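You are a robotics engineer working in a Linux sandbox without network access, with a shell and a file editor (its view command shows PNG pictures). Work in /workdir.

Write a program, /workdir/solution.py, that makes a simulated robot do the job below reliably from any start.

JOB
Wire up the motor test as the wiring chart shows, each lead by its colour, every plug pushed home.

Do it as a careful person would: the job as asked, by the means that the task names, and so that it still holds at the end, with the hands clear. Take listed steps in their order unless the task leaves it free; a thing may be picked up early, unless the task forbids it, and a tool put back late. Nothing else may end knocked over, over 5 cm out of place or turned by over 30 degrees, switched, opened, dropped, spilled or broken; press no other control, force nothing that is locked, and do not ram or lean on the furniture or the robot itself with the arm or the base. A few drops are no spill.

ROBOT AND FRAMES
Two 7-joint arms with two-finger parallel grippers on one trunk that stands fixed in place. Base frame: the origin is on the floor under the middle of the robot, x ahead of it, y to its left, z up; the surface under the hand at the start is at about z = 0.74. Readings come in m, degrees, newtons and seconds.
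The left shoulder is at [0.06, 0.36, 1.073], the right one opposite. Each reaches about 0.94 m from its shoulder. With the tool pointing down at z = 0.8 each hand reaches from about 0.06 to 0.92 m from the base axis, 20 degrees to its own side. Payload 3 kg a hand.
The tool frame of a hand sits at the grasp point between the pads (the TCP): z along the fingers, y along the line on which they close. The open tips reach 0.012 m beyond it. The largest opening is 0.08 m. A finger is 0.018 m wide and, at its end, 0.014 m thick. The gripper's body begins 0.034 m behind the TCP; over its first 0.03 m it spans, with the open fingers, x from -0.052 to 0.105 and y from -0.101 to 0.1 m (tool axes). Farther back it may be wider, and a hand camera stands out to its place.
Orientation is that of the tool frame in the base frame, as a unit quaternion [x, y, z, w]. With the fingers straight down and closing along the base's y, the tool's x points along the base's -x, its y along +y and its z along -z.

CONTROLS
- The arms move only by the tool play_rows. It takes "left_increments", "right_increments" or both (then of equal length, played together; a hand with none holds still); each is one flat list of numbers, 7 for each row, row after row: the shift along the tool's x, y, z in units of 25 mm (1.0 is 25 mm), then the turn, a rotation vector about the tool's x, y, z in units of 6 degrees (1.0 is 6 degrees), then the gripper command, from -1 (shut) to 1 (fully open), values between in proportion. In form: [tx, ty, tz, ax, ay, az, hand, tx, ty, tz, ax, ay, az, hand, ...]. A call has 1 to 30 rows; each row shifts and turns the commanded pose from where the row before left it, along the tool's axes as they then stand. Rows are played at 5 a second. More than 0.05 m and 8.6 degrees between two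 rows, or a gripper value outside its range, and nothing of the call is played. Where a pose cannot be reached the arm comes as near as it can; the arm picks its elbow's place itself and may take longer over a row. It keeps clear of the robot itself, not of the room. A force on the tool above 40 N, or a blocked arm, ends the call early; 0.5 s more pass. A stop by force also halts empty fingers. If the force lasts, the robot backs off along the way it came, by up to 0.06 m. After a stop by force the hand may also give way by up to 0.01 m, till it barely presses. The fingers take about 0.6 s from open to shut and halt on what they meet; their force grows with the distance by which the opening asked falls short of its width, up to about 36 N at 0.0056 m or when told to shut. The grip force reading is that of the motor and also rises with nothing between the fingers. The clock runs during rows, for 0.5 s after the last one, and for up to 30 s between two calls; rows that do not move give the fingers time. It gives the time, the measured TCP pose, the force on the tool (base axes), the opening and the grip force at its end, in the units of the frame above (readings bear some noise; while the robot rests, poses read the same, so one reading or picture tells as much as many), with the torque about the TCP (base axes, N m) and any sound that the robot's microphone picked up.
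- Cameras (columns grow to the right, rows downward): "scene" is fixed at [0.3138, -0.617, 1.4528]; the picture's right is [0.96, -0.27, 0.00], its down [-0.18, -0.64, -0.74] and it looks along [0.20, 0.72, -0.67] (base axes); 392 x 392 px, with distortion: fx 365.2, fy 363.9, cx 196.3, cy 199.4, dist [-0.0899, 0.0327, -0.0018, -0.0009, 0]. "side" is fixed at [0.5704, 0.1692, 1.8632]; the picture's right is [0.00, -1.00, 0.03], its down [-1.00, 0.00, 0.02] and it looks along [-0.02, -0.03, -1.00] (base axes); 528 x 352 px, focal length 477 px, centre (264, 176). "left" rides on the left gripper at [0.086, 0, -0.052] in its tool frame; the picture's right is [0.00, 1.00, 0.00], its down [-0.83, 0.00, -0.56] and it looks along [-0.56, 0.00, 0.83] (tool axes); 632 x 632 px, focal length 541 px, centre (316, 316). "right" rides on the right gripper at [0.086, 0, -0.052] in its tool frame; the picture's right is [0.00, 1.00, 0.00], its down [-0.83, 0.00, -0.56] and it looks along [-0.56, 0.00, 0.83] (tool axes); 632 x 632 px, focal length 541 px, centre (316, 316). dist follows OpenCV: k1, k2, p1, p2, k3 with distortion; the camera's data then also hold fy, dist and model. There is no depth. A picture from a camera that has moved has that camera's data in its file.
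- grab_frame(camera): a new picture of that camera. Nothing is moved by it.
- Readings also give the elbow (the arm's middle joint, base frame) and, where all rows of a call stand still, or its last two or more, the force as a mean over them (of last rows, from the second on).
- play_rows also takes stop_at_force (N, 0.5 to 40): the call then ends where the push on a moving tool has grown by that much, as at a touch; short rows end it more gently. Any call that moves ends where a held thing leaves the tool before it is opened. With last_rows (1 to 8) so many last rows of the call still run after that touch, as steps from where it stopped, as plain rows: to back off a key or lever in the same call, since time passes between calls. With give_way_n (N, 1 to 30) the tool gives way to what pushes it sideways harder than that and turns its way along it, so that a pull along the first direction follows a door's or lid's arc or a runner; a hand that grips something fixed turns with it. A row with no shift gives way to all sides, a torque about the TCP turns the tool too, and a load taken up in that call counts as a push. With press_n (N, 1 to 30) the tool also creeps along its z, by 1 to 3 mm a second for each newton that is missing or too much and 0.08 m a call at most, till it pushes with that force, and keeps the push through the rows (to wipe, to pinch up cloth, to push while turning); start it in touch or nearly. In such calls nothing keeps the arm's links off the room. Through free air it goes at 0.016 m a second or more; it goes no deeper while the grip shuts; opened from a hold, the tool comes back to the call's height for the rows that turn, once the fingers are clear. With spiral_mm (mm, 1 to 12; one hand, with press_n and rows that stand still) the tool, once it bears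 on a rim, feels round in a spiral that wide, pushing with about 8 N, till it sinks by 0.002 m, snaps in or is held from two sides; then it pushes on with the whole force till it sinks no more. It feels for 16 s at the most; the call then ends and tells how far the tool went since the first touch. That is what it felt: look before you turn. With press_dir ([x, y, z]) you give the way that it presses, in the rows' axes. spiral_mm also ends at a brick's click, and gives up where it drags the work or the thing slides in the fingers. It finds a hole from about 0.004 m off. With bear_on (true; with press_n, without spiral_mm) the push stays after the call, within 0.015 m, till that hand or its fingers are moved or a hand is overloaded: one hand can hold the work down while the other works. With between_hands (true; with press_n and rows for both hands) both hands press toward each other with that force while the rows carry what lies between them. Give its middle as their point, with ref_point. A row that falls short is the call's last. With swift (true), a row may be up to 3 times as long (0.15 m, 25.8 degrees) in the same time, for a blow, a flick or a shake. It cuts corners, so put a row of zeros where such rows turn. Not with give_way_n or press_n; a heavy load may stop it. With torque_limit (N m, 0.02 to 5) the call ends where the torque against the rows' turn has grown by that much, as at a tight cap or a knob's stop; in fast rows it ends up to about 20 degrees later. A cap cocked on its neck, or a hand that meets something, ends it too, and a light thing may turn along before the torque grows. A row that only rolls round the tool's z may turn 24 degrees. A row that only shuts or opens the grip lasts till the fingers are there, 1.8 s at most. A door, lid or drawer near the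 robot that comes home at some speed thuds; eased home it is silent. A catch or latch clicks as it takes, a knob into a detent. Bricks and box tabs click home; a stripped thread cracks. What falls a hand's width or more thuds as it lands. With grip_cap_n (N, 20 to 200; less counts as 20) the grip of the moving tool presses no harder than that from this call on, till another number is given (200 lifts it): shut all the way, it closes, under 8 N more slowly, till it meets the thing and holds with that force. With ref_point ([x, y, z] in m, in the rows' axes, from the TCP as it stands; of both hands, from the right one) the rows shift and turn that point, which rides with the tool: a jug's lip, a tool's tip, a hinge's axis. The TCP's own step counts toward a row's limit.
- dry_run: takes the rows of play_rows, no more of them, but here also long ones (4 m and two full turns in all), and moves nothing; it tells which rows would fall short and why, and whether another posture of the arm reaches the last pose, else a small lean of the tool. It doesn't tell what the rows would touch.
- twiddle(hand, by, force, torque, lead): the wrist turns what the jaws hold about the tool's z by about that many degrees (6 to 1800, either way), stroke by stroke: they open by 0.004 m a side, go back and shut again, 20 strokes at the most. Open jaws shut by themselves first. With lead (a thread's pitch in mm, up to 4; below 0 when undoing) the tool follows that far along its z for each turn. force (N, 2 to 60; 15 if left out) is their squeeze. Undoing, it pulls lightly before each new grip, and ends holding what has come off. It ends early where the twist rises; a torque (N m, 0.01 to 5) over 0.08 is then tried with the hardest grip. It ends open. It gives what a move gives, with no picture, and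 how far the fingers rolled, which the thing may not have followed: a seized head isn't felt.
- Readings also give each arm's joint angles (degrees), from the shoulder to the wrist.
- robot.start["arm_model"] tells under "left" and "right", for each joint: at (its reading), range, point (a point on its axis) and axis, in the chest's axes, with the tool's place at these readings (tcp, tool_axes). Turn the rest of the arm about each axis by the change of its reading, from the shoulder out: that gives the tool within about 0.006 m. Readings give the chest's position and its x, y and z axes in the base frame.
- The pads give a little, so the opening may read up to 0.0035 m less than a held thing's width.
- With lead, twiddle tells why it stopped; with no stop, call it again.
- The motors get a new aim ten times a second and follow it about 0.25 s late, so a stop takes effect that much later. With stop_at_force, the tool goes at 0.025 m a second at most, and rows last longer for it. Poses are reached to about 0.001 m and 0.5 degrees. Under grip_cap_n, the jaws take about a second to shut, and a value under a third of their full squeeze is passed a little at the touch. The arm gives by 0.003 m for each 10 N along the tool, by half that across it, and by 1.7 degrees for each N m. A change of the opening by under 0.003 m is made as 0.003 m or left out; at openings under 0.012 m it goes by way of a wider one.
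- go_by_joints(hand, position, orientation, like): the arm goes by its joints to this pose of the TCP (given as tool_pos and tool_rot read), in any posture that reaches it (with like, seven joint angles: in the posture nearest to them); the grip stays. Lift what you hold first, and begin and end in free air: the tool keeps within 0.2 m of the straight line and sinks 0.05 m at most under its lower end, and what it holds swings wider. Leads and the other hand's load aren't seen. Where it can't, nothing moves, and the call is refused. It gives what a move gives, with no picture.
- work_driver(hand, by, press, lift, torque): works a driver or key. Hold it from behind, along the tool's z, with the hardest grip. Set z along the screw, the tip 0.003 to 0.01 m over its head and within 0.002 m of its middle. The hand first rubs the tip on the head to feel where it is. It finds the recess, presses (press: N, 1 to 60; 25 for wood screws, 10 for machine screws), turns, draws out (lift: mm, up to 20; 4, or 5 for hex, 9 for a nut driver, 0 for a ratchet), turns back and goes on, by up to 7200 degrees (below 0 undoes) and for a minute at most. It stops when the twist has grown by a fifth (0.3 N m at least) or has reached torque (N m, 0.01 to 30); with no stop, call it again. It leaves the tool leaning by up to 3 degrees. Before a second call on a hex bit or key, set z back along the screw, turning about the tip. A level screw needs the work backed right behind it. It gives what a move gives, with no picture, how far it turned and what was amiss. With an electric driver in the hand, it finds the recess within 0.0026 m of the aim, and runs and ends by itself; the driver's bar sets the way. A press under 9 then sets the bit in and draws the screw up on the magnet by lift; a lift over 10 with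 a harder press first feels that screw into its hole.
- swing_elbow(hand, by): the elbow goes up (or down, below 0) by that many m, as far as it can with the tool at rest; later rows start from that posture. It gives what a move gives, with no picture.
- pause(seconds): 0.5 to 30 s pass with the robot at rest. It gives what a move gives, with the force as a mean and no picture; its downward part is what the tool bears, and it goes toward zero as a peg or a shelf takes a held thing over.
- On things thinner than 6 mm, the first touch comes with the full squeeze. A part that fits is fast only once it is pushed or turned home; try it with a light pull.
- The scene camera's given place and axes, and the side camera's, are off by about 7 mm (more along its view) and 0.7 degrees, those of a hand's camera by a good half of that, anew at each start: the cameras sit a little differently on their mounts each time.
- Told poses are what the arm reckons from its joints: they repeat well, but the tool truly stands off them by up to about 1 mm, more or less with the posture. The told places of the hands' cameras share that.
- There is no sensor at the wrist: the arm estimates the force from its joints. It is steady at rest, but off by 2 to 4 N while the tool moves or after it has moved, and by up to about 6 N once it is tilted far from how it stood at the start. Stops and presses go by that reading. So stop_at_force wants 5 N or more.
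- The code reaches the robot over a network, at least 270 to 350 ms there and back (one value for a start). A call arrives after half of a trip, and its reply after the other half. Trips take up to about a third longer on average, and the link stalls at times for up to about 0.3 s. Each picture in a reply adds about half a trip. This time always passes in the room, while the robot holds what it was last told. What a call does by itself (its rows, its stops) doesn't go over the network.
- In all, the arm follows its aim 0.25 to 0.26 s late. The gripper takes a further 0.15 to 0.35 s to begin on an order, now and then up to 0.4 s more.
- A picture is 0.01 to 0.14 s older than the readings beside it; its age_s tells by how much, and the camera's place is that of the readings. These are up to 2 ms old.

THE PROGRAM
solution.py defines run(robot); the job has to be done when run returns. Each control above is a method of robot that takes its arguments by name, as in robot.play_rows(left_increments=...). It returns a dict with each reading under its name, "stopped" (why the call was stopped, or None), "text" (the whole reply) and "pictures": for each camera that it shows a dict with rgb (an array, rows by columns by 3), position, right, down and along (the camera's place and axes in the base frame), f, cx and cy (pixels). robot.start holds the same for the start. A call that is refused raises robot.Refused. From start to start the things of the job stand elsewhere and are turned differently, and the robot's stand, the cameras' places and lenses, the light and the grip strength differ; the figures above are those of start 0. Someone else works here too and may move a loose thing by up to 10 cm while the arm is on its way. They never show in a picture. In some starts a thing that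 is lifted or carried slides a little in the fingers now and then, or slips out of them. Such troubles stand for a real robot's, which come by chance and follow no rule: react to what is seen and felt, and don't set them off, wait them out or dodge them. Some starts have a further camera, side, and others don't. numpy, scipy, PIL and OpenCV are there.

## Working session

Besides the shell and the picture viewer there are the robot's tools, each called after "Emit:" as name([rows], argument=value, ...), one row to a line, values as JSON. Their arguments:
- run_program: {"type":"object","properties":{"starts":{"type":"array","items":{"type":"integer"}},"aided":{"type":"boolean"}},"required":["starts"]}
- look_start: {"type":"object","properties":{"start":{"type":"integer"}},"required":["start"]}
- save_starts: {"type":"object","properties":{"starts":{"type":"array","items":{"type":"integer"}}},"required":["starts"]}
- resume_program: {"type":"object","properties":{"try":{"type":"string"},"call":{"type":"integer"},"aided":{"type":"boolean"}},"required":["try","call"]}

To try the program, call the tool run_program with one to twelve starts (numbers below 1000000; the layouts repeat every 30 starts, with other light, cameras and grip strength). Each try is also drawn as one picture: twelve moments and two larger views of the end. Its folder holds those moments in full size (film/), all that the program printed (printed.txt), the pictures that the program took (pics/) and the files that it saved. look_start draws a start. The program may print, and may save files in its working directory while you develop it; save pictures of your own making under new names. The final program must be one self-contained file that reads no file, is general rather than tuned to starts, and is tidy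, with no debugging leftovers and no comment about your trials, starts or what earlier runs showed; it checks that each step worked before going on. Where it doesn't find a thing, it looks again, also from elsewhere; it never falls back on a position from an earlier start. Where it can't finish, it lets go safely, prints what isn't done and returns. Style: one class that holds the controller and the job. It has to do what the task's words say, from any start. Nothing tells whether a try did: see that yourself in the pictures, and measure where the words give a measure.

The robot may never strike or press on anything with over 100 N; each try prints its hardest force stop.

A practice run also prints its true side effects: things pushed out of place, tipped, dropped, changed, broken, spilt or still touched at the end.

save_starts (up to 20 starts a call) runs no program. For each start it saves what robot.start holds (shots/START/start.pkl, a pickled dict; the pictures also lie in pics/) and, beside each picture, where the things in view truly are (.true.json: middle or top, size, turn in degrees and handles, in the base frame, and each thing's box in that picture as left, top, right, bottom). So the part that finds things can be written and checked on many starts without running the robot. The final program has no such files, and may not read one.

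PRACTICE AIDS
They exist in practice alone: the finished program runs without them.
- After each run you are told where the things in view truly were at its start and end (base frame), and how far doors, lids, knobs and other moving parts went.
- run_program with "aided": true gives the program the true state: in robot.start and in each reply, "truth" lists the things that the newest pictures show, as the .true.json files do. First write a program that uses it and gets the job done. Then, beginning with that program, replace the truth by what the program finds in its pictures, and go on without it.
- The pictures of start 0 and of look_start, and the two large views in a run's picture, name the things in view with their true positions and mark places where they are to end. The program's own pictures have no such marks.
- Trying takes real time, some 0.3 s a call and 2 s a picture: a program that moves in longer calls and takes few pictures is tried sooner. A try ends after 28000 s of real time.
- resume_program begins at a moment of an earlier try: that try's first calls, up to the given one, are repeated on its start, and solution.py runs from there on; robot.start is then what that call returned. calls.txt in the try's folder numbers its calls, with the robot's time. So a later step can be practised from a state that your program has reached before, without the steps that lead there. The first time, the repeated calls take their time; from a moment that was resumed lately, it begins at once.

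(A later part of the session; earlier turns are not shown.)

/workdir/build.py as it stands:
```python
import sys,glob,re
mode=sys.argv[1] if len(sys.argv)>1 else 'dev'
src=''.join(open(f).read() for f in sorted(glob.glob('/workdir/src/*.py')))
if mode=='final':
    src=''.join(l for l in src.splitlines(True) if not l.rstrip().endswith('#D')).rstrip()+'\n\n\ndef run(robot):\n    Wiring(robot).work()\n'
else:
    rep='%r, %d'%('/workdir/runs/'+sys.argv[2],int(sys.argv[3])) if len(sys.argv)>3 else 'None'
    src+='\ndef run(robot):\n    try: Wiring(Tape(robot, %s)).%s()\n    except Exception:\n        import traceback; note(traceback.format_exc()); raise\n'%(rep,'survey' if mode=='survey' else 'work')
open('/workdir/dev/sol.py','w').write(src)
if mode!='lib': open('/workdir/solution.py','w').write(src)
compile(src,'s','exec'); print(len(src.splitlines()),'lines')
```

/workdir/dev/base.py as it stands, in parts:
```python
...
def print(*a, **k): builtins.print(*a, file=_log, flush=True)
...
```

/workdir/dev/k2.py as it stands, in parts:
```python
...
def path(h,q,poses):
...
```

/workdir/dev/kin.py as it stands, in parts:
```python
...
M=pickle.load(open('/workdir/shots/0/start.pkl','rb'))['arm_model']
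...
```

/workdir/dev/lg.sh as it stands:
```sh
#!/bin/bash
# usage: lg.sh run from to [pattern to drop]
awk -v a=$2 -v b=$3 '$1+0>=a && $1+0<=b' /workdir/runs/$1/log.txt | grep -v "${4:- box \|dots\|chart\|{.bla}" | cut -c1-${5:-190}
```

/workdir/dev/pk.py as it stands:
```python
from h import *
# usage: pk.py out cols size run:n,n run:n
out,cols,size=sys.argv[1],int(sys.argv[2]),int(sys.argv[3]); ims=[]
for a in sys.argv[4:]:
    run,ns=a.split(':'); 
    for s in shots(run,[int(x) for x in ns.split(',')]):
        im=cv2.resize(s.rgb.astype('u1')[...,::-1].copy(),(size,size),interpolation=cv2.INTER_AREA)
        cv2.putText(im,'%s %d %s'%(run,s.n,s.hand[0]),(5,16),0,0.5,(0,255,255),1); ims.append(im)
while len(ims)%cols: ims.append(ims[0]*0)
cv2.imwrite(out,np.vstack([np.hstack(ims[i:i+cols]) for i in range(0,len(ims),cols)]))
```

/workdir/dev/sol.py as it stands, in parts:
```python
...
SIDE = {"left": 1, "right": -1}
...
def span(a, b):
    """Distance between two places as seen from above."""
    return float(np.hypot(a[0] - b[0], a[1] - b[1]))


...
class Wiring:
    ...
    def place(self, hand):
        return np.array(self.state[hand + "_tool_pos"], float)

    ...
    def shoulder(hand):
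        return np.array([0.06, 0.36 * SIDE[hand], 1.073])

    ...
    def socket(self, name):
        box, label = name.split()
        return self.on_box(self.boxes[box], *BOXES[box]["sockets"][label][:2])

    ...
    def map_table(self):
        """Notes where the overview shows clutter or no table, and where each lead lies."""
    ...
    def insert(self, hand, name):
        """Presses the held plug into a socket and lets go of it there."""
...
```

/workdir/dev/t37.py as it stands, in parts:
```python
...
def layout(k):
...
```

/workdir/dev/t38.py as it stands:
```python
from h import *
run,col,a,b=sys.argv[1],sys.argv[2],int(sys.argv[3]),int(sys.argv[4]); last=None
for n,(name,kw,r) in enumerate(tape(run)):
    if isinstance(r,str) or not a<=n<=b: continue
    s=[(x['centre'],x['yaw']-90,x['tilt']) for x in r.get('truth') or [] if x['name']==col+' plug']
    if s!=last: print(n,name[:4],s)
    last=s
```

```bash
cd /workdir; cat dev/kin.py | head -70; sed -n 1,50p dev/t37.py; cat dev/ed.py
```

```text
import pickle, numpy as np
from scipy.spatial.transform import Rotation as R
M=pickle.load(open('/workdir/shots/0/start.pkl','rb'))['arm_model']
CH=np.array([0,0,1.073])
def rot(a,t):
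    K=np.array([[0,-a[2],a[1]],[a[2],0,-a[0]],[-a[1],a[0],0]]); return np.eye(3)+np.sin(t)*K+(1-np.cos(t))*K@K
def fk(h,q):
    m=M[h]; Rm=np.eye(3); t=np.zeros(3); ax=[];pt=[]
    for a,p,q0,qi in zip(m['axis'],m['point'],m['at'],q):
        a=np.array(a)/np.linalg.norm(a);p=np.array(p)
        ax.append(Rm@a); pt.append(Rm@p+t)
        r=rot(a,np.radians(qi-q0)); t=t+Rm@(p-r@p); Rm=Rm@r
    P=Rm@np.array(m['tcp'])+t; A=Rm@np.array(m['tool_axes']).T
    ax=np.array(ax);pt=np.array(pt)
    J=np.vstack([np.cross(ax,P-pt).T,ax.T])
    return P+CH,A,J,pt+CH
LIM=np.array(M['left']['range'])
def follow(h,q,P,A,W=np.ones(7),it=4,null=0,qn=None):
    q=np.array(q,float)
    for k in range(it):
        p,a,J,_=fk(h,q); e=np.concatenate([P-p,R.from_matrix(A@a.T).as_rotvec()])
        w=W.copy()
        for _ in range(3):
            Jw=J*w; Ji=w[:,None]*Jw.T@np.linalg.inv(Jw@Jw.T+1e-5*np.eye(6))
            d=np.degrees(Ji@e)
            if null and k==0: d+=(np.eye(7)-Ji@J)@(null*(qn-q))
            bad=((q+d<LIM[:,0])|(q+d>LIM[:,1]))&(w>0)
            if not bad.any(): break
            w[bad]=0
        q=np.clip(q+d*min(1,30/(np.abs(d).max()+1e-9)),LIM[:,0],LIM[:,1])
    p,a,_,_=fk(h,q)
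    return q,np.linalg.norm(P-p),np.degrees(np.linalg.norm(R.from_matrix(A@a.T).as_rotvec()))
def rows(h,q,flat,**kw):
    P,A,_,_=fk(h,q)
    for r in np.reshape(flat,(-1,7)):
        P=P+A@r[:3]*0.025; A=A@R.from_rotvec(r[3:6]*6,degrees=True).as_matrix()
        q,e,ea=follow(h,q,P,A,**kw)
    return q,e,ea
from h import *
import glob
quiet()
def first(run):
    sh=[]; f=open('/workdir/runs/%s/tape.pkl'%run,'rb')
    while len(sh)<6:
        name,kw,r=pickle.load(f)
        if isinstance(r,str): continue
        if name!='grab_frame': st=r; continue
        h=kw['camera']; p=r['pictures'][h]
        sh.append(Thing(hand=h,rgb=cv2.imdecode(p['rgb'],1).astype('f4'),focal=p['f'],centre=np.array([p['cx'],p['cy']])-0.5,place=np.array(p['position']),axes=np.array([p[k] for k in('right','down','along')]).T,tool=np.array(st[h+'_tool_pos']),tool_axes=Rotation.from_quat(st[h+'_tool_rot']).as_matrix(),width=st[h+'_opening']))
    return sh
def layout(k):
    run=[os.path.basename(r) for r in sorted(glob.glob('/workdir/runs/0[12]?_start%d'%k)) if os.path.basename(r)[:3] in('017','018','022','024','025','026')][-1]
    f='/workdir/dev/lay/%d.pkl'%k; os.makedirs('/workdir/dev/lay',exist_ok=True)
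    w=Wiring(Tape(None,'/workdir/runs/'+run,1)); sh=first(run)
    if os.path.exists(f): w.cameras,w.boxes=pickle.load(open(f,'rb')); w.overview=[w.develop(s) for s in sh]
    else:
        w.cameras={hand:w.calibrate([s for s in sh if s.hand==hand]) for hand in SIDE}
        w.overview=[w.develop(s) for s in sh]; assert w.find_boxes(w.overview); pickle.dump((w.cameras,w.boxes),open(f,'wb'))
    w.chart={'black':['supply NEG','stand A'],'red':['supply POS','switch IN'],'yellow':['switch OUT','ammeter POS'],'blue':['ammeter NEG','stand B'],'purple':['stand C','voltmeter NEG'],'green':['stand D','voltmeter POS']}
    return w
if __name__=='__main__':
    for k in map(int,sys.argv[1:]):
        w=layout(k); res=0.00125
        G=lattice(np.arange(0.95,0.3,-res),np.arange(0.62,-0.5,-res),TABLE+0.002); m=0;c=1e-9
        for v in w.overview:
            wh=pixels(v,G); wt=sample(v.free*(1e-4+w.off_solids(v,TABLE,0.0)),wh)[...,None]*np.exp(-((wh-v.centre)**2).sum(2,keepdims=True)/120**2).astype('f8')*1e20
            m=m+wt*sample(v.rgb,wh)*400/np.median(v.rgb.sum(2)); c=c+wt
        im=np.clip(m/c,0,255).astype('u1')[...,::-1].copy()
        px=lambda p:(int((0.62-p[1])/res),int((0.95-p[0])/res))
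        for b in w.boxes.values():
            x0,x1,y0,y1=BOXES[b.name]['body']
            cv2.fillConvexPoly(im,np.array([px(w.on_box(b,x,y)) for x,y in((x0,y0),(x0,y1),(x1,y1),(x1,y0))]),(200,200,200))
        cv2.putText(im,str(k),(5,30),0,1,(255,255,255),2)
        cv2.imwrite('lay/%d.png'%k,im)
def sub(f, old, new, cnt=1):
    s=open(f).read(); assert s.count(old)>=1, old; open(f,'w').write(s.replace(old,new,cnt))
def between(f, a, b, new):
    s=open(f).read(); i=s.index(a); j=s.index(b,i) if b else len(s); open(f,'w').write(s[:i]+new+s[j:])
A='/workdir/src/a_head.py'; B='/workdir/src/b_motion.py'; D='/workdir/src/d_job.py'; C='/workdir/src/c_vision.py'; Z='/workdir/src/z_dev.py'
```

```bash
cd /workdir; python3 build.py lib; cd dev; cat > t50.py <<'E'
from t37 import *
for k in range(30):
    w=layout(k); w.map_table()
    st={n:min(span(w.socket(n),w.shoulder(h)) for h in SIDE) for c in w.chart.values() for n in c}
    far=sorted(st.items(),key=lambda x:-x[1])[:3]
    cl=w.clutter; e=[]
    for y in (-0.3,0,0.3):
        m=cl[(abs(cl[:,1]-y)<0.03)&(cl[:,0]<0.45)]
        e.append(round(m[:,0].max(),2) if len(m) else None)
    print(k,[(n,round(d,3)) for n,d in far],'stand',w.boxes['stand'].place[:2].round(2),'edge',[float(x) if x else x for x in e])
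E
python3 t50.py
python3 - <<'E'
import sys; sys.path.insert(0,'/workdir/dev')
from kin import *
m=M['left']
for a,p,r,q in zip(m['axis'],m['point'],m['range'],m['at']): print(np.round(a,2),np.round(p,3),r,q)
print(m['tcp'])
E
```

```text
1655 lines
0 [('switch OUT', 0.709), ('ammeter NEG', 0.702), ('switch IN', 0.689)] stand [0.56 0.16] edge [None, None, None]
1 [('switch OUT', 0.726), ('switch IN', 0.711), ('ammeter NEG', 0.677)] stand [0.56 0.09] edge [None, None, None]
2 [('switch OUT', 0.773), ('switch IN', 0.757), ('ammeter NEG', 0.737)] stand [0.62 0.11] edge [None, None, None]
3 [('switch IN', 0.728), ('switch OUT', 0.701), ('supply POS', 0.676)] stand [0.56 0.03] edge [None, None, None]
4 [('ammeter NEG', 0.756), ('switch OUT', 0.748), ('ammeter POS', 0.728)] stand [0.61 0.15] edge [None, None, None]
5 [('switch IN', 0.76), ('supply POS', 0.743), ('switch OUT', 0.74)] stand [ 0.6  -0.01] edge [None, None, None]
6 [('ammeter NEG', 0.677), ('ammeter POS', 0.673), ('switch OUT', 0.641)] stand [0.52 0.2 ] edge [None, None, None]
7 [('switch OUT', 0.77), ('switch IN', 0.754), ('ammeter NEG', 0.732)] stand [0.61 0.1 ] edge [None, None, None]
8 [('switch OUT', 0.679), ('switch IN', 0.667), ('ammeter NEG', 0.644)] stand [0.51 0.09] edge [None, None, None]
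9 [('switch IN', 0.725), ('switch OUT', 0.706), ('supply POS', 0.693)] stand [0.55 0.01] edge [None, None, None]
10 [('switch IN', 0.771), ('switch OUT', 0.75), ('ammeter NEG', 0.728)] stand [0.6  0.04] edge [None, None, None]
11 [('supply POS', 0.744), ('switch IN', 0.719), ('supply NEG', 0.713)] stand [ 0.6 -0. ] edge [None, None, None]
12 [('switch OUT', 0.728), ('switch IN', 0.71), ('supply POS', 0.679)] stand [0.56 0.1 ] edge [None, None, None]
13 [('switch IN', 0.774), ('switch OUT', 0.763), ('supply POS', 0.726)] stand [0.6  0.05] edge [None, None, None]
14 [('switch IN', 0.727), ('switch OUT', 0.706), ('supply POS', 0.681)] stand [0.56 0.05] edge [None, None, None]
15 [('supply POS', 0.752), ('switch IN', 0.751), ('switch OUT', 0.733)] stand [ 0.62 -0.  ] edge [None, None, None]
16 [('supply POS', 0.669), ('switch IN', 0.66), ('supply NEG', 0.641)] stand [0.51 0.01] edge [None, None, None]
17 [('switch OUT', 0.679), ('ammeter NEG', 0.664), ('switch IN', 0.658)] stand [0.49 0.14] edge [None, None, None]
18 [('switch OUT', 0.728), ('switch IN', 0.708), ('ammeter NEG', 0.672)] stand [0.56 0.1 ] edge [None, None, None]
19 [('ammeter POS', 0.726), ('ammeter NEG', 0.72), ('switch OUT', 0.678)] stand [0.56 0.2 ] edge [None, None, None]
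20 [('ammeter NEG', 0.755), ('ammeter POS', 0.755), ('switch OUT', 0.74)] stand [0.62 0.21] edge [None, None, None]
21 [('switch OUT', 0.723), ('switch IN', 0.707), ('ammeter NEG', 0.7)] stand [0.56 0.11] edge [None, None, None]
22 [('ammeter NEG', 0.712), ('ammeter POS', 0.707), ('switch OUT', 0.696)] stand [0.57 0.21] edge [None, None, None]
23 [('switch OUT', 0.688), ('switch IN', 0.665), ('ammeter NEG', 0.641)] stand [0.51 0.1 ] edge [None, None, None]
24 [('switch OUT', 0.673), ('ammeter NEG', 0.664), ('switch IN', 0.648)] stand [0.51 0.15] edge [None, None, None]
25 [('switch IN', 0.762), ('switch OUT', 0.744), ('supply POS', 0.727)] stand [0.61 0.05] edge [None, None, None]
26 [('switch IN', 0.782), ('switch OUT', 0.769), ('supply POS', 0.727)] stand [0.6  0.06] edge [None, None, None]
27 [('ammeter NEG', 0.792), ('switch OUT', 0.781), ('ammeter POS', 0.777)] stand [0.66 0.21] edge [0.32, 0.32, 0.33]
28 [('switch OUT', 0.74), ('switch IN', 0.719), ('ammeter NEG', 0.698)] stand [0.56 0.1 ] edge [None, None, None]
29 [('switch IN', 0.812), ('supply POS', 0.807), ('switch OUT', 0.794)] stand [ 0.67 -0.01] edge [0.33, 0.33, 0.33]
[ 0.  0. -1.] [0.06 0.36 0.  ] [-164.0, 164.0] -1.82
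[-0.03  1.    0.  ] [0.06 0.36 0.  ] [-99.0, 99.0] -36.16
[ 0.59  0.02 -0.81] [-0.126  0.354  0.255] [-164.0, 164.0] 4.55
[0.03 1.   0.05] [-0.06   0.35   0.304] [6.0, 174.0] 159.75
[-0.83  0.    0.55] [0.306 0.345 0.16 ] [-164.0, 164.0] 3.28
[ 0.  1. -0.] [0.306 0.345 0.16 ] [-33.0, 179.0] 56.39
[0. 0. 1.] [0.394 0.344 0.052] [-209.0, 119.0] 0.12
[0.3935, 0.3443, -0.0475]
```

```bash
cd /workdir; dev/lg.sh 033_start28 273 296 'hindr' 170; cd dev; python3 pk.py ../v/a.png 3 520 033_start28:2,276,282,288,360,381; cd ..; python3 - <<'E'
from PIL import Image
import glob
fs=sorted(glob.glob('/workdir/runs/033_start28/film/*.png'))
ims=[Image.open(f) for f in (fs[0],fs[7],fs[8],fs[11])]
print(ims[0].size)
w,h=ims[0].size
o=Image.new('RGB',(2*w,2*h))
for i,m in enumerate(ims): o.paste(m,((i%2)*w,(i//2)*h))
o.save('/workdir/v/b.png')
E
```

```text
273  633    move left [0.6866 0.1946 0.99  ] [-182.    0.    1.] err [-0.5  0.1 -2.3] F [ 1.  -0.1 -1.2] w 0.024 q [  11   21    4  102   -2   56 -166]
273  633 ===== blue ['ammeter NEG', 'stand B']
274  639    swing left [0.6521 0.4161 0.97  ] [-17.   0.   0.] [ -3  14  -2 115   1  50 -23] None
275  640    move left [0.6521 0.4161 0.8552] [-17.   0.   0.] err [-0.  -1.1  0.7] F [ 0.2 -0.1 -0.2] w 0.02 q [ -5  26   0 118   0  37 -23]
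276  640 grasp blue left [0.6632 0.4568 0.7551] [-17.   0.   0.]  0 cost 1.6 score 0.93 [0.6632 0.4568 0.7459] 163 TRUE [([0.66, 0.46, 0.746], -197.0, 90), ([0.649, 0.421
277  643    move left [0.6632 0.4568 0.7901] [-17.   0.   0.] err [-0.3 -0.7 -0.9] F [-0.9 -1.6  0.9] w 0.02 q [ -9  36   0 112   1  32 -27]
278  645 STOP stopped in row 7 (left hand): the force on the tool changed by as much as was asked; the commanded pose now lies on the row's line, as far along as the tool
278  645    move left [0.6632 0.4568 0.7551] [-17.   0.   0.] err [ 0.1  0.1 14. ] F [-0.8  0.   0.9] w 0.02 q [ -8  38  -1 112   1  29 -26]
279  647 STOP stopped in row 3 (left hand): the force on the tool changed by as much as was asked; the commanded pose now lies on the row's line, as far along as the tool
279  647    move left [0.6632 0.4568 0.7551] [-17.   0.   0.] err [ 0.   0.  14.2] F [-1.4  0.   2.2] w 0.02 q [ -9  38   0 112   1  29 -26]
279  647 SETBACK the fingers did not close on the blue plug alone 
280  649    move left [0.6632 0.4568 0.95  ] [-17.   0.  -0.] err [ 0.5  1.1 -0.9] F [-1.   0.1 -0.2] w 0.024 q [ -9  19   0 112   0  49 -26]
280  649 ===== blue ['ammeter NEG', 'stand B']
281  652    move left [0.6521 0.4161 0.8552] [-17.   0.   0.] err [ 0.2 -0.1  0.9] F [ 1.2 -0.1  0.7] w 0.02 q [ -6  26   1 118   0  37 -22]
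282  652 grasp blue left [0.6517 0.4185 0.7551] [-17.   0.   0.]  0 cost 1.6 score 0.91 [0.6517 0.4185 0.7459] 163 TRUE [([0.66, 0.46, 0.746], -197.0, 90), ([0.649, 0.421
283  655    move left [0.6517 0.4185 0.7901] [-17.   0.   0.] err [ 0.7  0.6 -0.4] F [-0.3  0.9  1.3] w 0.02 q [ -6  34   1 116  -1  30 -23]
284  658 STOP stopped in row 7 (left hand): the force on the tool changed by as much as was asked; the commanded pose now lies on the row's line, as far along as the tool
284  658    move left [0.6517 0.4185 0.7551] [-17.   0.   0.] err [ 0.5 -0.2 13.5] F [1.8 0.7 0. ] w 0.02 q [ -6  37   0 116  -1  27 -22]
285  659 STOP stopped in row 3 (left hand): the force on the tool changed by as much as was asked; the commanded pose now lies on the row's line, as far along as the tool
285  659    move left [0.6517 0.4185 0.7551] [-17.   0.   0.] err [ 0.6 -0.1 13.2] F [2.  0.8 4.2] w 0.02 q [ -6  37   0 116  -1  27 -22]
285  659 SETBACK the fingers did not close on the blue plug alone 
286  661    move left [0.6523 0.4184 0.95  ] [-17.   1.  -0.] err [ 1.1  2.7 -1.1] F [2.  2.1 0.3] w 0.024 q [ -7  16   1 116   0  48 -23]
286  661 ===== blue ['ammeter NEG', 'stand B']
287  664    move left [0.6521 0.4161 0.8552] [-17.   0.   0.] err [-0.1 -0.2  1.1] F [ 0.  -0.5 -0.8] w 0.02 q [ -7  26   1 118   0  37 -22]
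288  664 grasp blue left [0.6632 0.4568 0.7551] [-17.   0.   0.] RUNUP 0.04 cost 5.6 score 0.93 [0.6632 0.4568 0.7459] 163 TRUE [([0.66, 0.46, 0.746], -197.0, 90), ([0.64
289  668    move left [0.6249 0.4683 0.7905] [-17.   0.   0.] err [ 0.1 -0.4 -0.2] F [-0.3 -0.7  1.1] w 0.02 q [-11  32   0 121   0  28 -27]
290  671    move left [0.6249 0.4683 0.7555] [-17.   0.   0.] err [-0.2  1.   0.4] F [ 0.2 -0.3  0.8] w 0.02 q [-11  36   0 119   0  24 -27]
291  674    move left [0.6632 0.4568 0.7551] [-17.   0.   0.] err [-0.9 -0.6 -0.7] F [ 0.1 -0.8 -0.5] w 0.02 q [-10  40   0 111   0  28 -26]
292  675    fingers left 0 0.0104 38.7
293  677    move left [0.6632 0.4568 0.8051] [-17.   0.   0.] err [-0.2  0.   0.1] F [ 1.1  1.  -1.2] w 0.0104 q [-10  34   1 113   0  33 -26]
294  680    move left [0.663  0.4568 0.97  ] [-17.   0.   0.] err [-0.3 -0.7 -0.9] F [ 1.5 -0.3 -0.5] w 0.0104 q [ -9  17   0 112  -1  51 -25]
295  683    move left [0.6136 0.4489 1.32  ] [20.  0.  0.] err [1.4 0.2 0.2] F [-0.5  0.6 -0.1] w 0.0104 q [ -7   5  -3  75   0 100  11]
295  683 spot [0.36  0.08  0.746] cost 0.0 room 0.147 apart 0.261 anchor 0.241
296  687    move left [0.3234 0.1141 1.22  ] [20.  0.  0.] err [ 0.2 -0.4 -0.6] F [1.3 0.1 0.7] w 0.0104 q [  9 -40  24 130  15  87  48]
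(640, 400)
```

View /workdir/v/a.png

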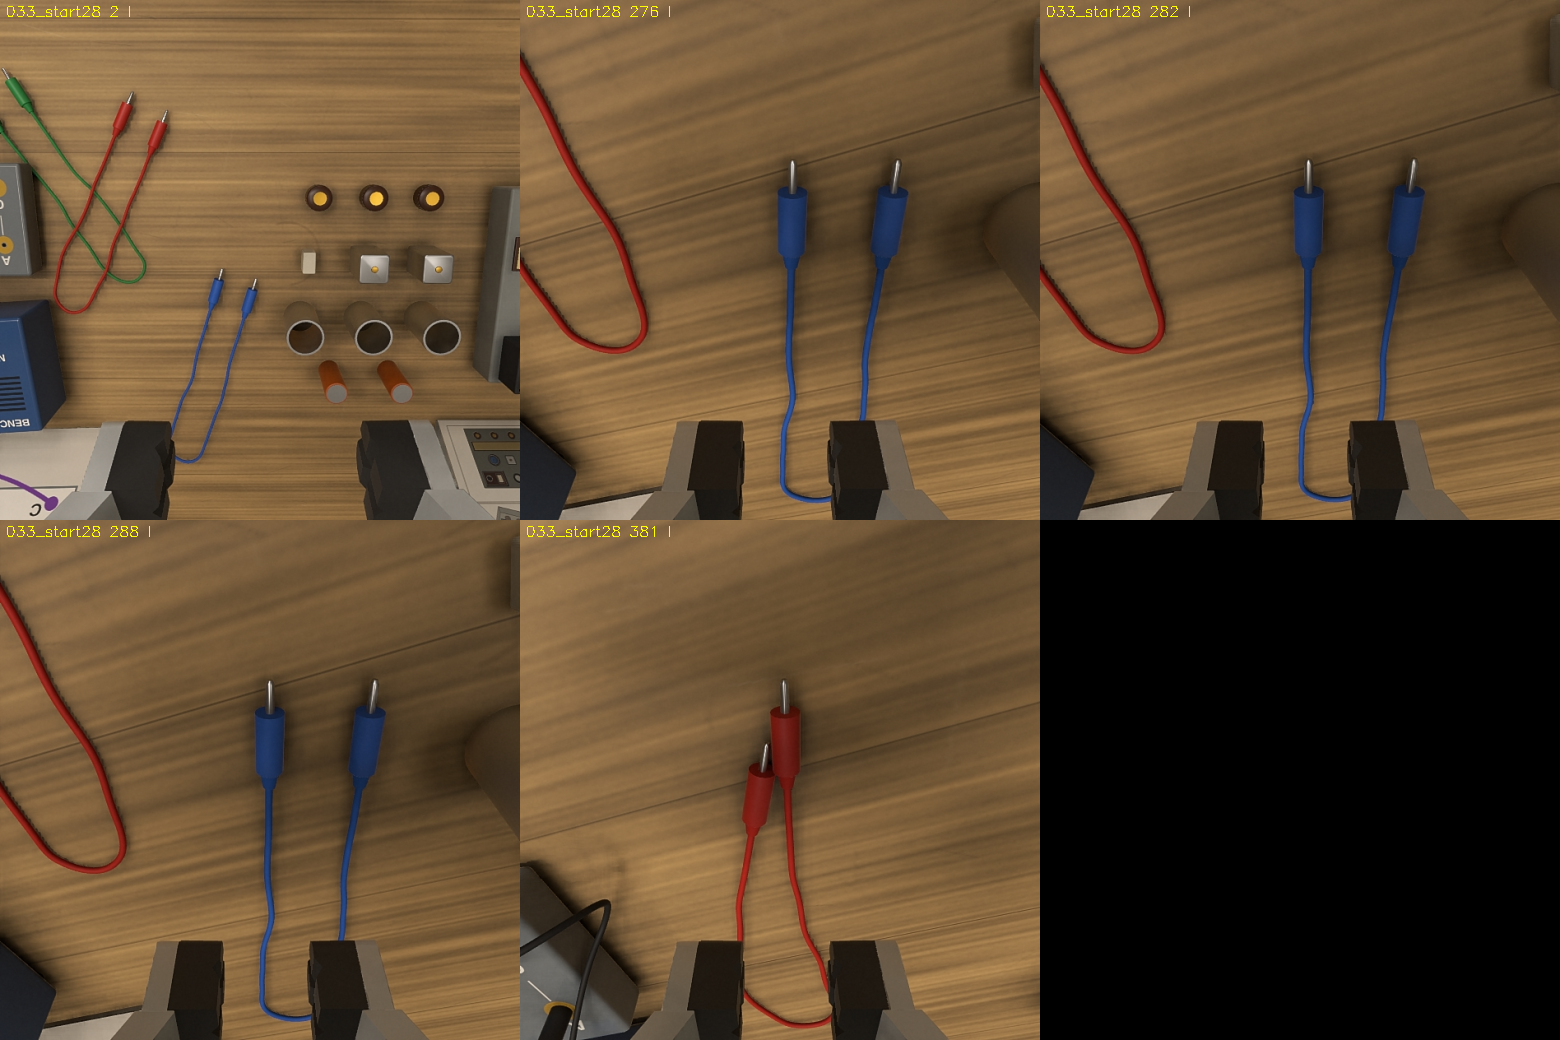

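View /workdir/v/b.png

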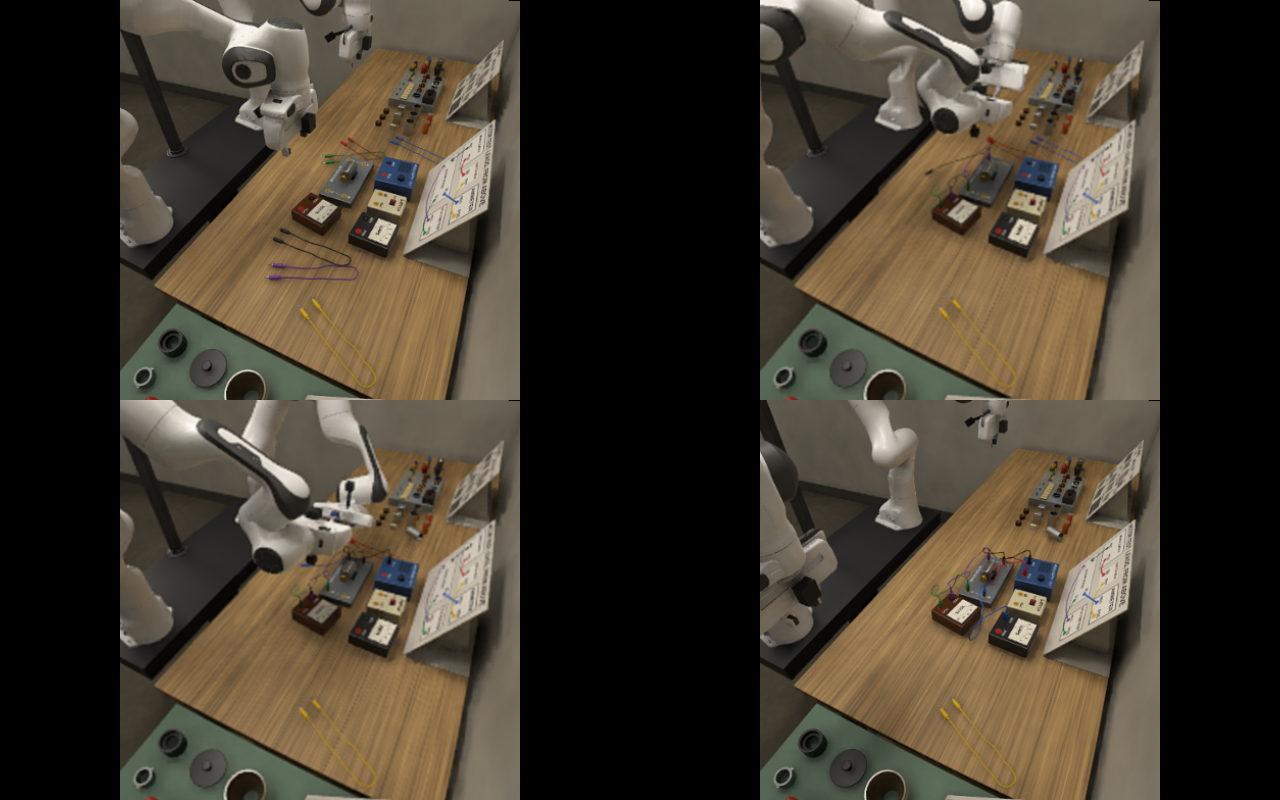

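```bash
cd /workdir/dev; cat > t51.py <<'E'
from t37 import *
ims=[]
for k in range(30):
    w=layout(k); v=w.overview[0]
    im=np.clip(v.rgb*400/np.median(v.rgb.sum(2)),0,255).astype('u1')[40:560,200:632,::-1].copy()
    im=cv2.resize(im,None,fx=0.6,fy=0.6,interpolation=cv2.INTER_AREA); cv2.putText(im,str(k),(3,20),0,0.7,(255,255,255),2); ims.append(im)
cv2.imwrite('../v/a.png',np.vstack([np.hstack(ims[i:i+6]) for i in range(0,30,6)]))
E
python3 t51.py
```

```text
(no output)
```

View /workdir/v/a.png

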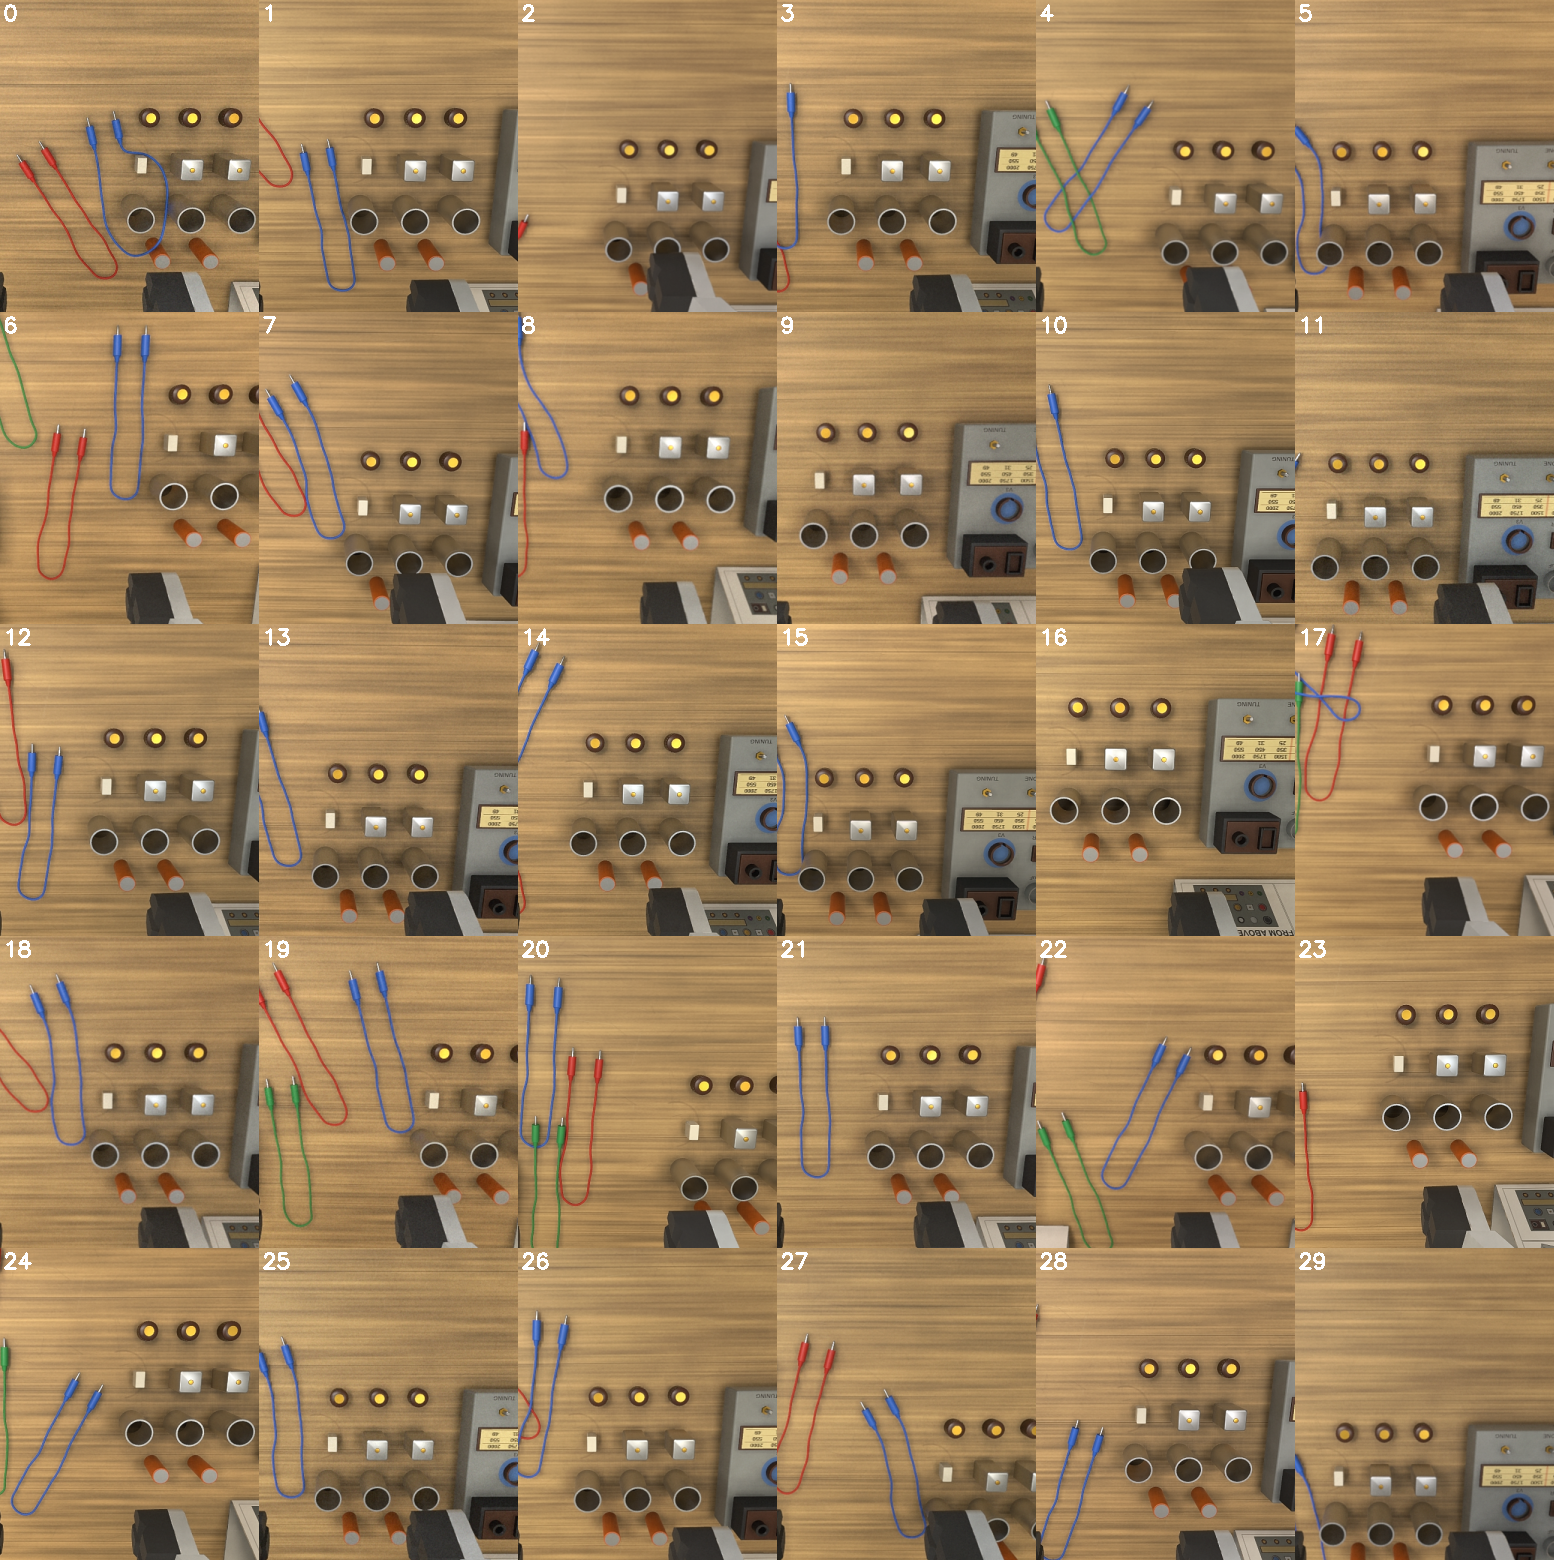

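```bash
cd /workdir; dev/lg.sh 033_start28 361 425 'hindr\|swing\|move right\|box' 175 | sed -E 's/ q \[.*//; s/ +/ /g' | head -70; cd dev; python3 t38.py 033_start28 red 430 495 | cut -c1-150 | head -30;  python3 pk.py ../v/a.png 4 390 033_start28:361,388,399,404,409,489,492,495
```

```text
361 826 grasp red left [0.4789 0.3651 0.7551] [-16. 0. 0.] RUNUP 0.04 cost 7.5 score 0.69 [0.4789 0.3651 0.7459] 164 TRUE [([0.476, 0.368, 0.746], -196.0, 90), ([0.473, 0
362 829 move left [0.4405 0.3763 0.7905] [-16. 0. 0.] err [ 0.2 -0.1 0.1] F [-0.2 -0.2 0.8] w 0.0203
363 831 move left [0.4405 0.3763 0.7555] [-16. 0. 0.] err [ 0.9 -0.3 -0.4] F [-0.9 -0.3 1.6] w 0.0203
364 834 move left [0.4789 0.3651 0.7551] [-16. 0. 0.] err [-0.7 -0.4 -0.7] F [-1.3 -0.3 1.2] w 0.0203
365 840 fingers left 0 0.0141 39.5
366 842 fingers left 0.02 0.0202 0.1
366 842 SETBACK the fingers did not close on the red plug alone 
367 844 move left [0.4789 0.365 0.95 ] [-16. -0. 0.] err [-1. 0.2 0.6] F [ 0.5 -0.1 0.5] w 0.0242
369 849 move left [0.42 0.48 1.1 ] [0. 0. 0.] err [-0.3 -0.6 -0.2] F [-0.2 1. -2. ] w 0.0242
370 851 move left [0.5746 0.47 1.1541] [ 0. 0. 22.] err [-0.1 0. -0.8] F [ 0. -1.3 -0.2] w 0.0442
373 855 move left [0.6346 0.24 1.1541] [ 0. 0. 22.] err [ 1.2 -0.1 0.5] F [-0.6 2.1 0.2] w 0.0442
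376 859 move left [0.3542 0.2 1.1171] [0. 0. 3.] err [-0.1 -0.4 0.6] F [-0.9 1.2 -0.6] w 0.0442
378 859 ===== red ['supply POS', 'switch IN']
380 871 move left [0.4807 0.363 0.8552] [-18. 0. 0.] err [0.5 0.3 0.5] F [ 0.1 -0.7 0.6] w 0.0202
381 871 grasp red left [0.4796 0.365 0.7551] [-17. 0. 0.] 0 cost 6.2 score 0.68 [0.4796 0.365 0.7459] 163 TRUE [([0.477, 0.368, 0.746], -196.0, 90), ([0.5, 0.348, 0.74
382 874 move left [0.4796 0.365 0.8251] [-17. 0. 0.] err [-0.6 -0.2 0.1] F [-0.1 -0.3 0.4] w 0.0202
383 878 move left [0.4796 0.365 0.7551] [-17. 0. 0.] err [ 0. -0.6 -0.4] F [-0.2 0. 1.7] w 0.0202
384 884 fingers left 0 0.0142 39.4
385 885 fingers left 0.02 0.0202 0.0
385 885 SETBACK the fingers did not close on the red plug alone 
386 888 move left [0.4797 0.3645 0.95 ] [-17. 0. 0.] err [-0.8 1. -0.1] F [ 1.2 0.1 -0.2] w 0.0242
386 888 ===== red ['supply POS', 'switch IN']
387 891 move left [0.5025 0.343 0.8552] [-27. 0. 0.] err [ 0.3 -0.7 0.4] F [0.8 1.8 1.3] w 0.0202
388 891 grasp red left [0.5037 0.3461 0.7551] [-27. 0. 0.] RUNUP 0.06 cost 9.7 score 0.43 [0.5037 0.3461 0.7459] 153 TRUE [([0.477, 0.368, 0.746], -194.0, 90), ([0.501, 0
389 894 move left [0.4503 0.3735 0.8256] [-27. 0. 0.] err [-0.2 0.1 -0.5] F [ 0.4 0.9 -0.1] w 0.0202
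390 897 move left [0.4503 0.3735 0.7556] [-27. 0. 0.] err [-0.1 -0.1 -0.2] F [-0.1 2.1 0.9] w 0.0202
391 901 move left [0.5037 0.3461 0.7551] [-27. 0. 0.] err [-0.3 0.4 -0.1] F [-0.5 0.6 -0.1] w 0.0202
392 902 fingers left 0 0.0107 39.5
393 904 move left [0.5037 0.3461 0.8051] [-27. 0. 0.] err [ 0.6 -0.1 -0.6] F [ 0.4 -0.2 0.7] w 0.0107
394 907 move left [0.5043 0.346 0.97 ] [-27. 0. 0.] err [-0.2 -0.2 0.6] F [ 0.8 -0.8 -0.6] w 0.0107
396 912 move left [0.4543 0.3476 1.32 ] [20. 0. 0.] err [ 0.5 0.8 -0.4] F [ 1.7 0.7 -1.5] w 0.0106
396 912 spot [0.64 0.36 0.746] cost 0.0 room 0.133 apart 0.140 anchor 0.239
397 915 move left [0.59 0.36 1.22] [20. 0. 0.] err [ 0.9 -1.1 0.4] F [-0.7 0.3 -0.3] w 0.0106
398 919 move left [0.55 0.21 1.0298] [90. 0. 35.] err [-0.8 0.8 -0.8] F [-0.1 0.2 -0.7] w 0.0106
399 919 held score 0.00 sides 0.26 face 0.14 front [13.2 0. 9. ] slant 90.0 TRUE [[22.1, -2.9, 8.0, -82.0, 125], [-15.0, -1.8, 24.9, -72.0, 166]]
401 925 fingers right 0 0.011 39.1
402 926 fingers right 0.026 0.0261 0.1
404 930 move left [0.55 0.21 1.0298] [90. 0. 35.] err [-0.4 -0.2 -0.4] F [0.2 0.4 0.9] w 0.0106
405 930 held score 0.00 sides 0.29 face 0.07 front [13.2 0. 9. ] slant 90.0 TRUE [[23.3, -2.5, 8.2, -83.0, 125], [-15.3, -2.4, 25.2, -71.0, 168]]
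407 936 fingers right 0 0.0112 38.8
408 938 fingers right 0.026 0.0262 0.1
410 941 move left [0.55 0.21 1.0298] [90. 0. 35.] err [-0.1 0.3 0.1] F [ 0.3 1. -0.2] w 0.0106
411 941 held score 0.00 sides 0.46 face 0.00 front [13.2 0. 9. ] slant 90.0 TRUE [[23.1, -2.2, 7.6, -83.0, 125], [-15.4, -2.0, 25.8, -75.0, 168]]
413 947 fingers right 0 0.011 38.9
414 948 fingers right 0.026 0.0261 0.0
416 951 move left [0.55 0.21 1.0298] [90. 0. 35.] err [0.1 0.1 0.3] F [-0.8 -2.4 -0.9] w 0.0106
417 951 held score 0.00 sides 0.46 face 0.00 front [13.2 0. 9. ] slant 90.0 TRUE [[22.9, -1.8, 7.5, -83.0, 125], [-14.6, -0.9, 26.5, -74.0, 168]]
419 957 fingers right 0 0.0109 38.5
420 958 fingers right 0.026 0.0259 0.0
421 960 SETBACK the pin of the red plug was missed 
421 960 spot [0.4 0.36 0.746] cost 0.0 room 0.130 apart 0.063 anchor 0.240
424 968 move left [0.4 0.36 0.795] [0. 0. 0.] err [-0.1 -0.4 0.7] F [ 0.8 -0.5 1.8] w 0.0106
425 971 move left [0.4 0.36 0.757] [0. 0. 0.] err [-0.2 -0.4 0.2] F [ 0. -0.3 -0.2] w 0.0106
430 play [([0.378, 0.362, 0.746], -181.0, 90), ([0.555, 0.152, 0.782], -135.0, 70)]
436 play [([0.378, 0.361, 0.746], -182.0, 90), ([0.555, 0.152, 0.782], -136.0, 70)]
437 play [([0.377, 0.361, 0.796], -181.0, 90), ([0.555, 0.152, 0.782], -136.0, 70)]
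438 play [([0.377, 0.36, 0.962], -181.0, 90), ([0.557, 0.152, 0.781], -128.0, 71)]
439 play [([0.336, 0.359, 1.312], -160.0, 90), ([0.521, 0.263, 0.904], 32.0, 25)]
440 play [([0.586, 0.358, 1.212], -160.0, 90), ([0.577, 0.39, 0.767], 41.0, 11)]
441 play [([0.55, 0.202, 1.026], -70.0, 125), ([0.664, 0.287, 0.746], -6.0, 90)]
443 play [([0.551, 0.202, 1.025], -70.0, 125), ([0.664, 0.287, 0.746], -6.0, 90)]
444 play [([0.551, 0.202, 1.026], -70.0, 125), ([0.664, 0.287, 0.746], -6.0, 90)]
445 play [([0.55, 0.202, 1.026], -70.0, 125), ([0.664, 0.287, 0.746], -6.0, 90)]
446 play [([0.551, 0.202, 1.025], -71.0, 125), ([0.664, 0.286, 0.746], -6.0, 90)]
447 grab [([0.551, 0.202, 1.026], -71.0, 125), ([0.664, 0.286, 0.746], -6.0, 90)]
449 play [([0.551, 0.202, 1.026], -70.0, 125), ([0.664, 0.286, 0.746], -6.0, 90)]
452 play [([0.55, 0.207, 1.011], -166.0, 0), ([0.665, 0.289, 0.746], -17.0, 90)]
453 go_b [([0.693, 0.126, 0.959], -32.0, 0), ([0.677, 0.27, 0.746], -180.0, 90)]
454 play [([0.693, 0.125, 0.9], -32.0, 0), ([0.68, 0.268, 0.749], -195.0, 73)]
455 grab [([0.692, 0.125, 0.9], -32.0, 0), ([0.686, 0.27, 0.749], -208.0, 71)]
456 play [([0.695, 0.126, 0.85], -32.0, 1), ([0.691, 0.274, 0.749], -187.0, 71)]
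457 grab [([0.695, 0.126, 0.85], -32.0, 1), ([0.691, 0.274, 0.749], -187.0, 72)]
458 play [([0.697, 0.126, 0.84], -32.0, 1), ([0.691, 0.275, 0.749], -187.0, 71)]
459 play [([0.697, 0.126, 0.835], -32.0, 1), ([0.691, 0.275, 0.749], -186.0, 71)]
461 play [([0.696, 0.127, 0.842], -32.0, 1), ([0.691, 0.275, 0.749], -186.0, 72)]
462 play [([0.695, 0.126, 0.839], -32.0, 1), ([0.691, 0.275, 0.749], -185.0, 72)]
463 play [([0.696, 0.126, 0.837], -32.0, 1), ([0.691, 0.275, 0.749], -185.0, 72)]
464 play [([0.696, 0.126, 0.835], -32.0, 1), ([0.69, 0.275, 0.748], -179.0, 77)]
465 play [([0.696, 0.126, 0.843], -32.0, 1), ([0.69, 0.275, 0.748], -179.0, 77)]
466 play [([0.694, 0.126, 0.839], -32.0, 1), ([0.69, 0.275, 0.748], -179.0, 77)]
467 play [([0.694, 0.126, 0.834], -32.0, 1), ([0.69, 0.275, 0.748], -178.0, 77)]
468 play [([0.694, 0.126, 0.842], -32.0, 1), ([0.69, 0.275, 0.748], -179.0, 77)]
469 play [([0.697, 0.126, 0.839], -32.0, 1), ([0.69, 0.275, 0.748], -179.0, 77)]
```

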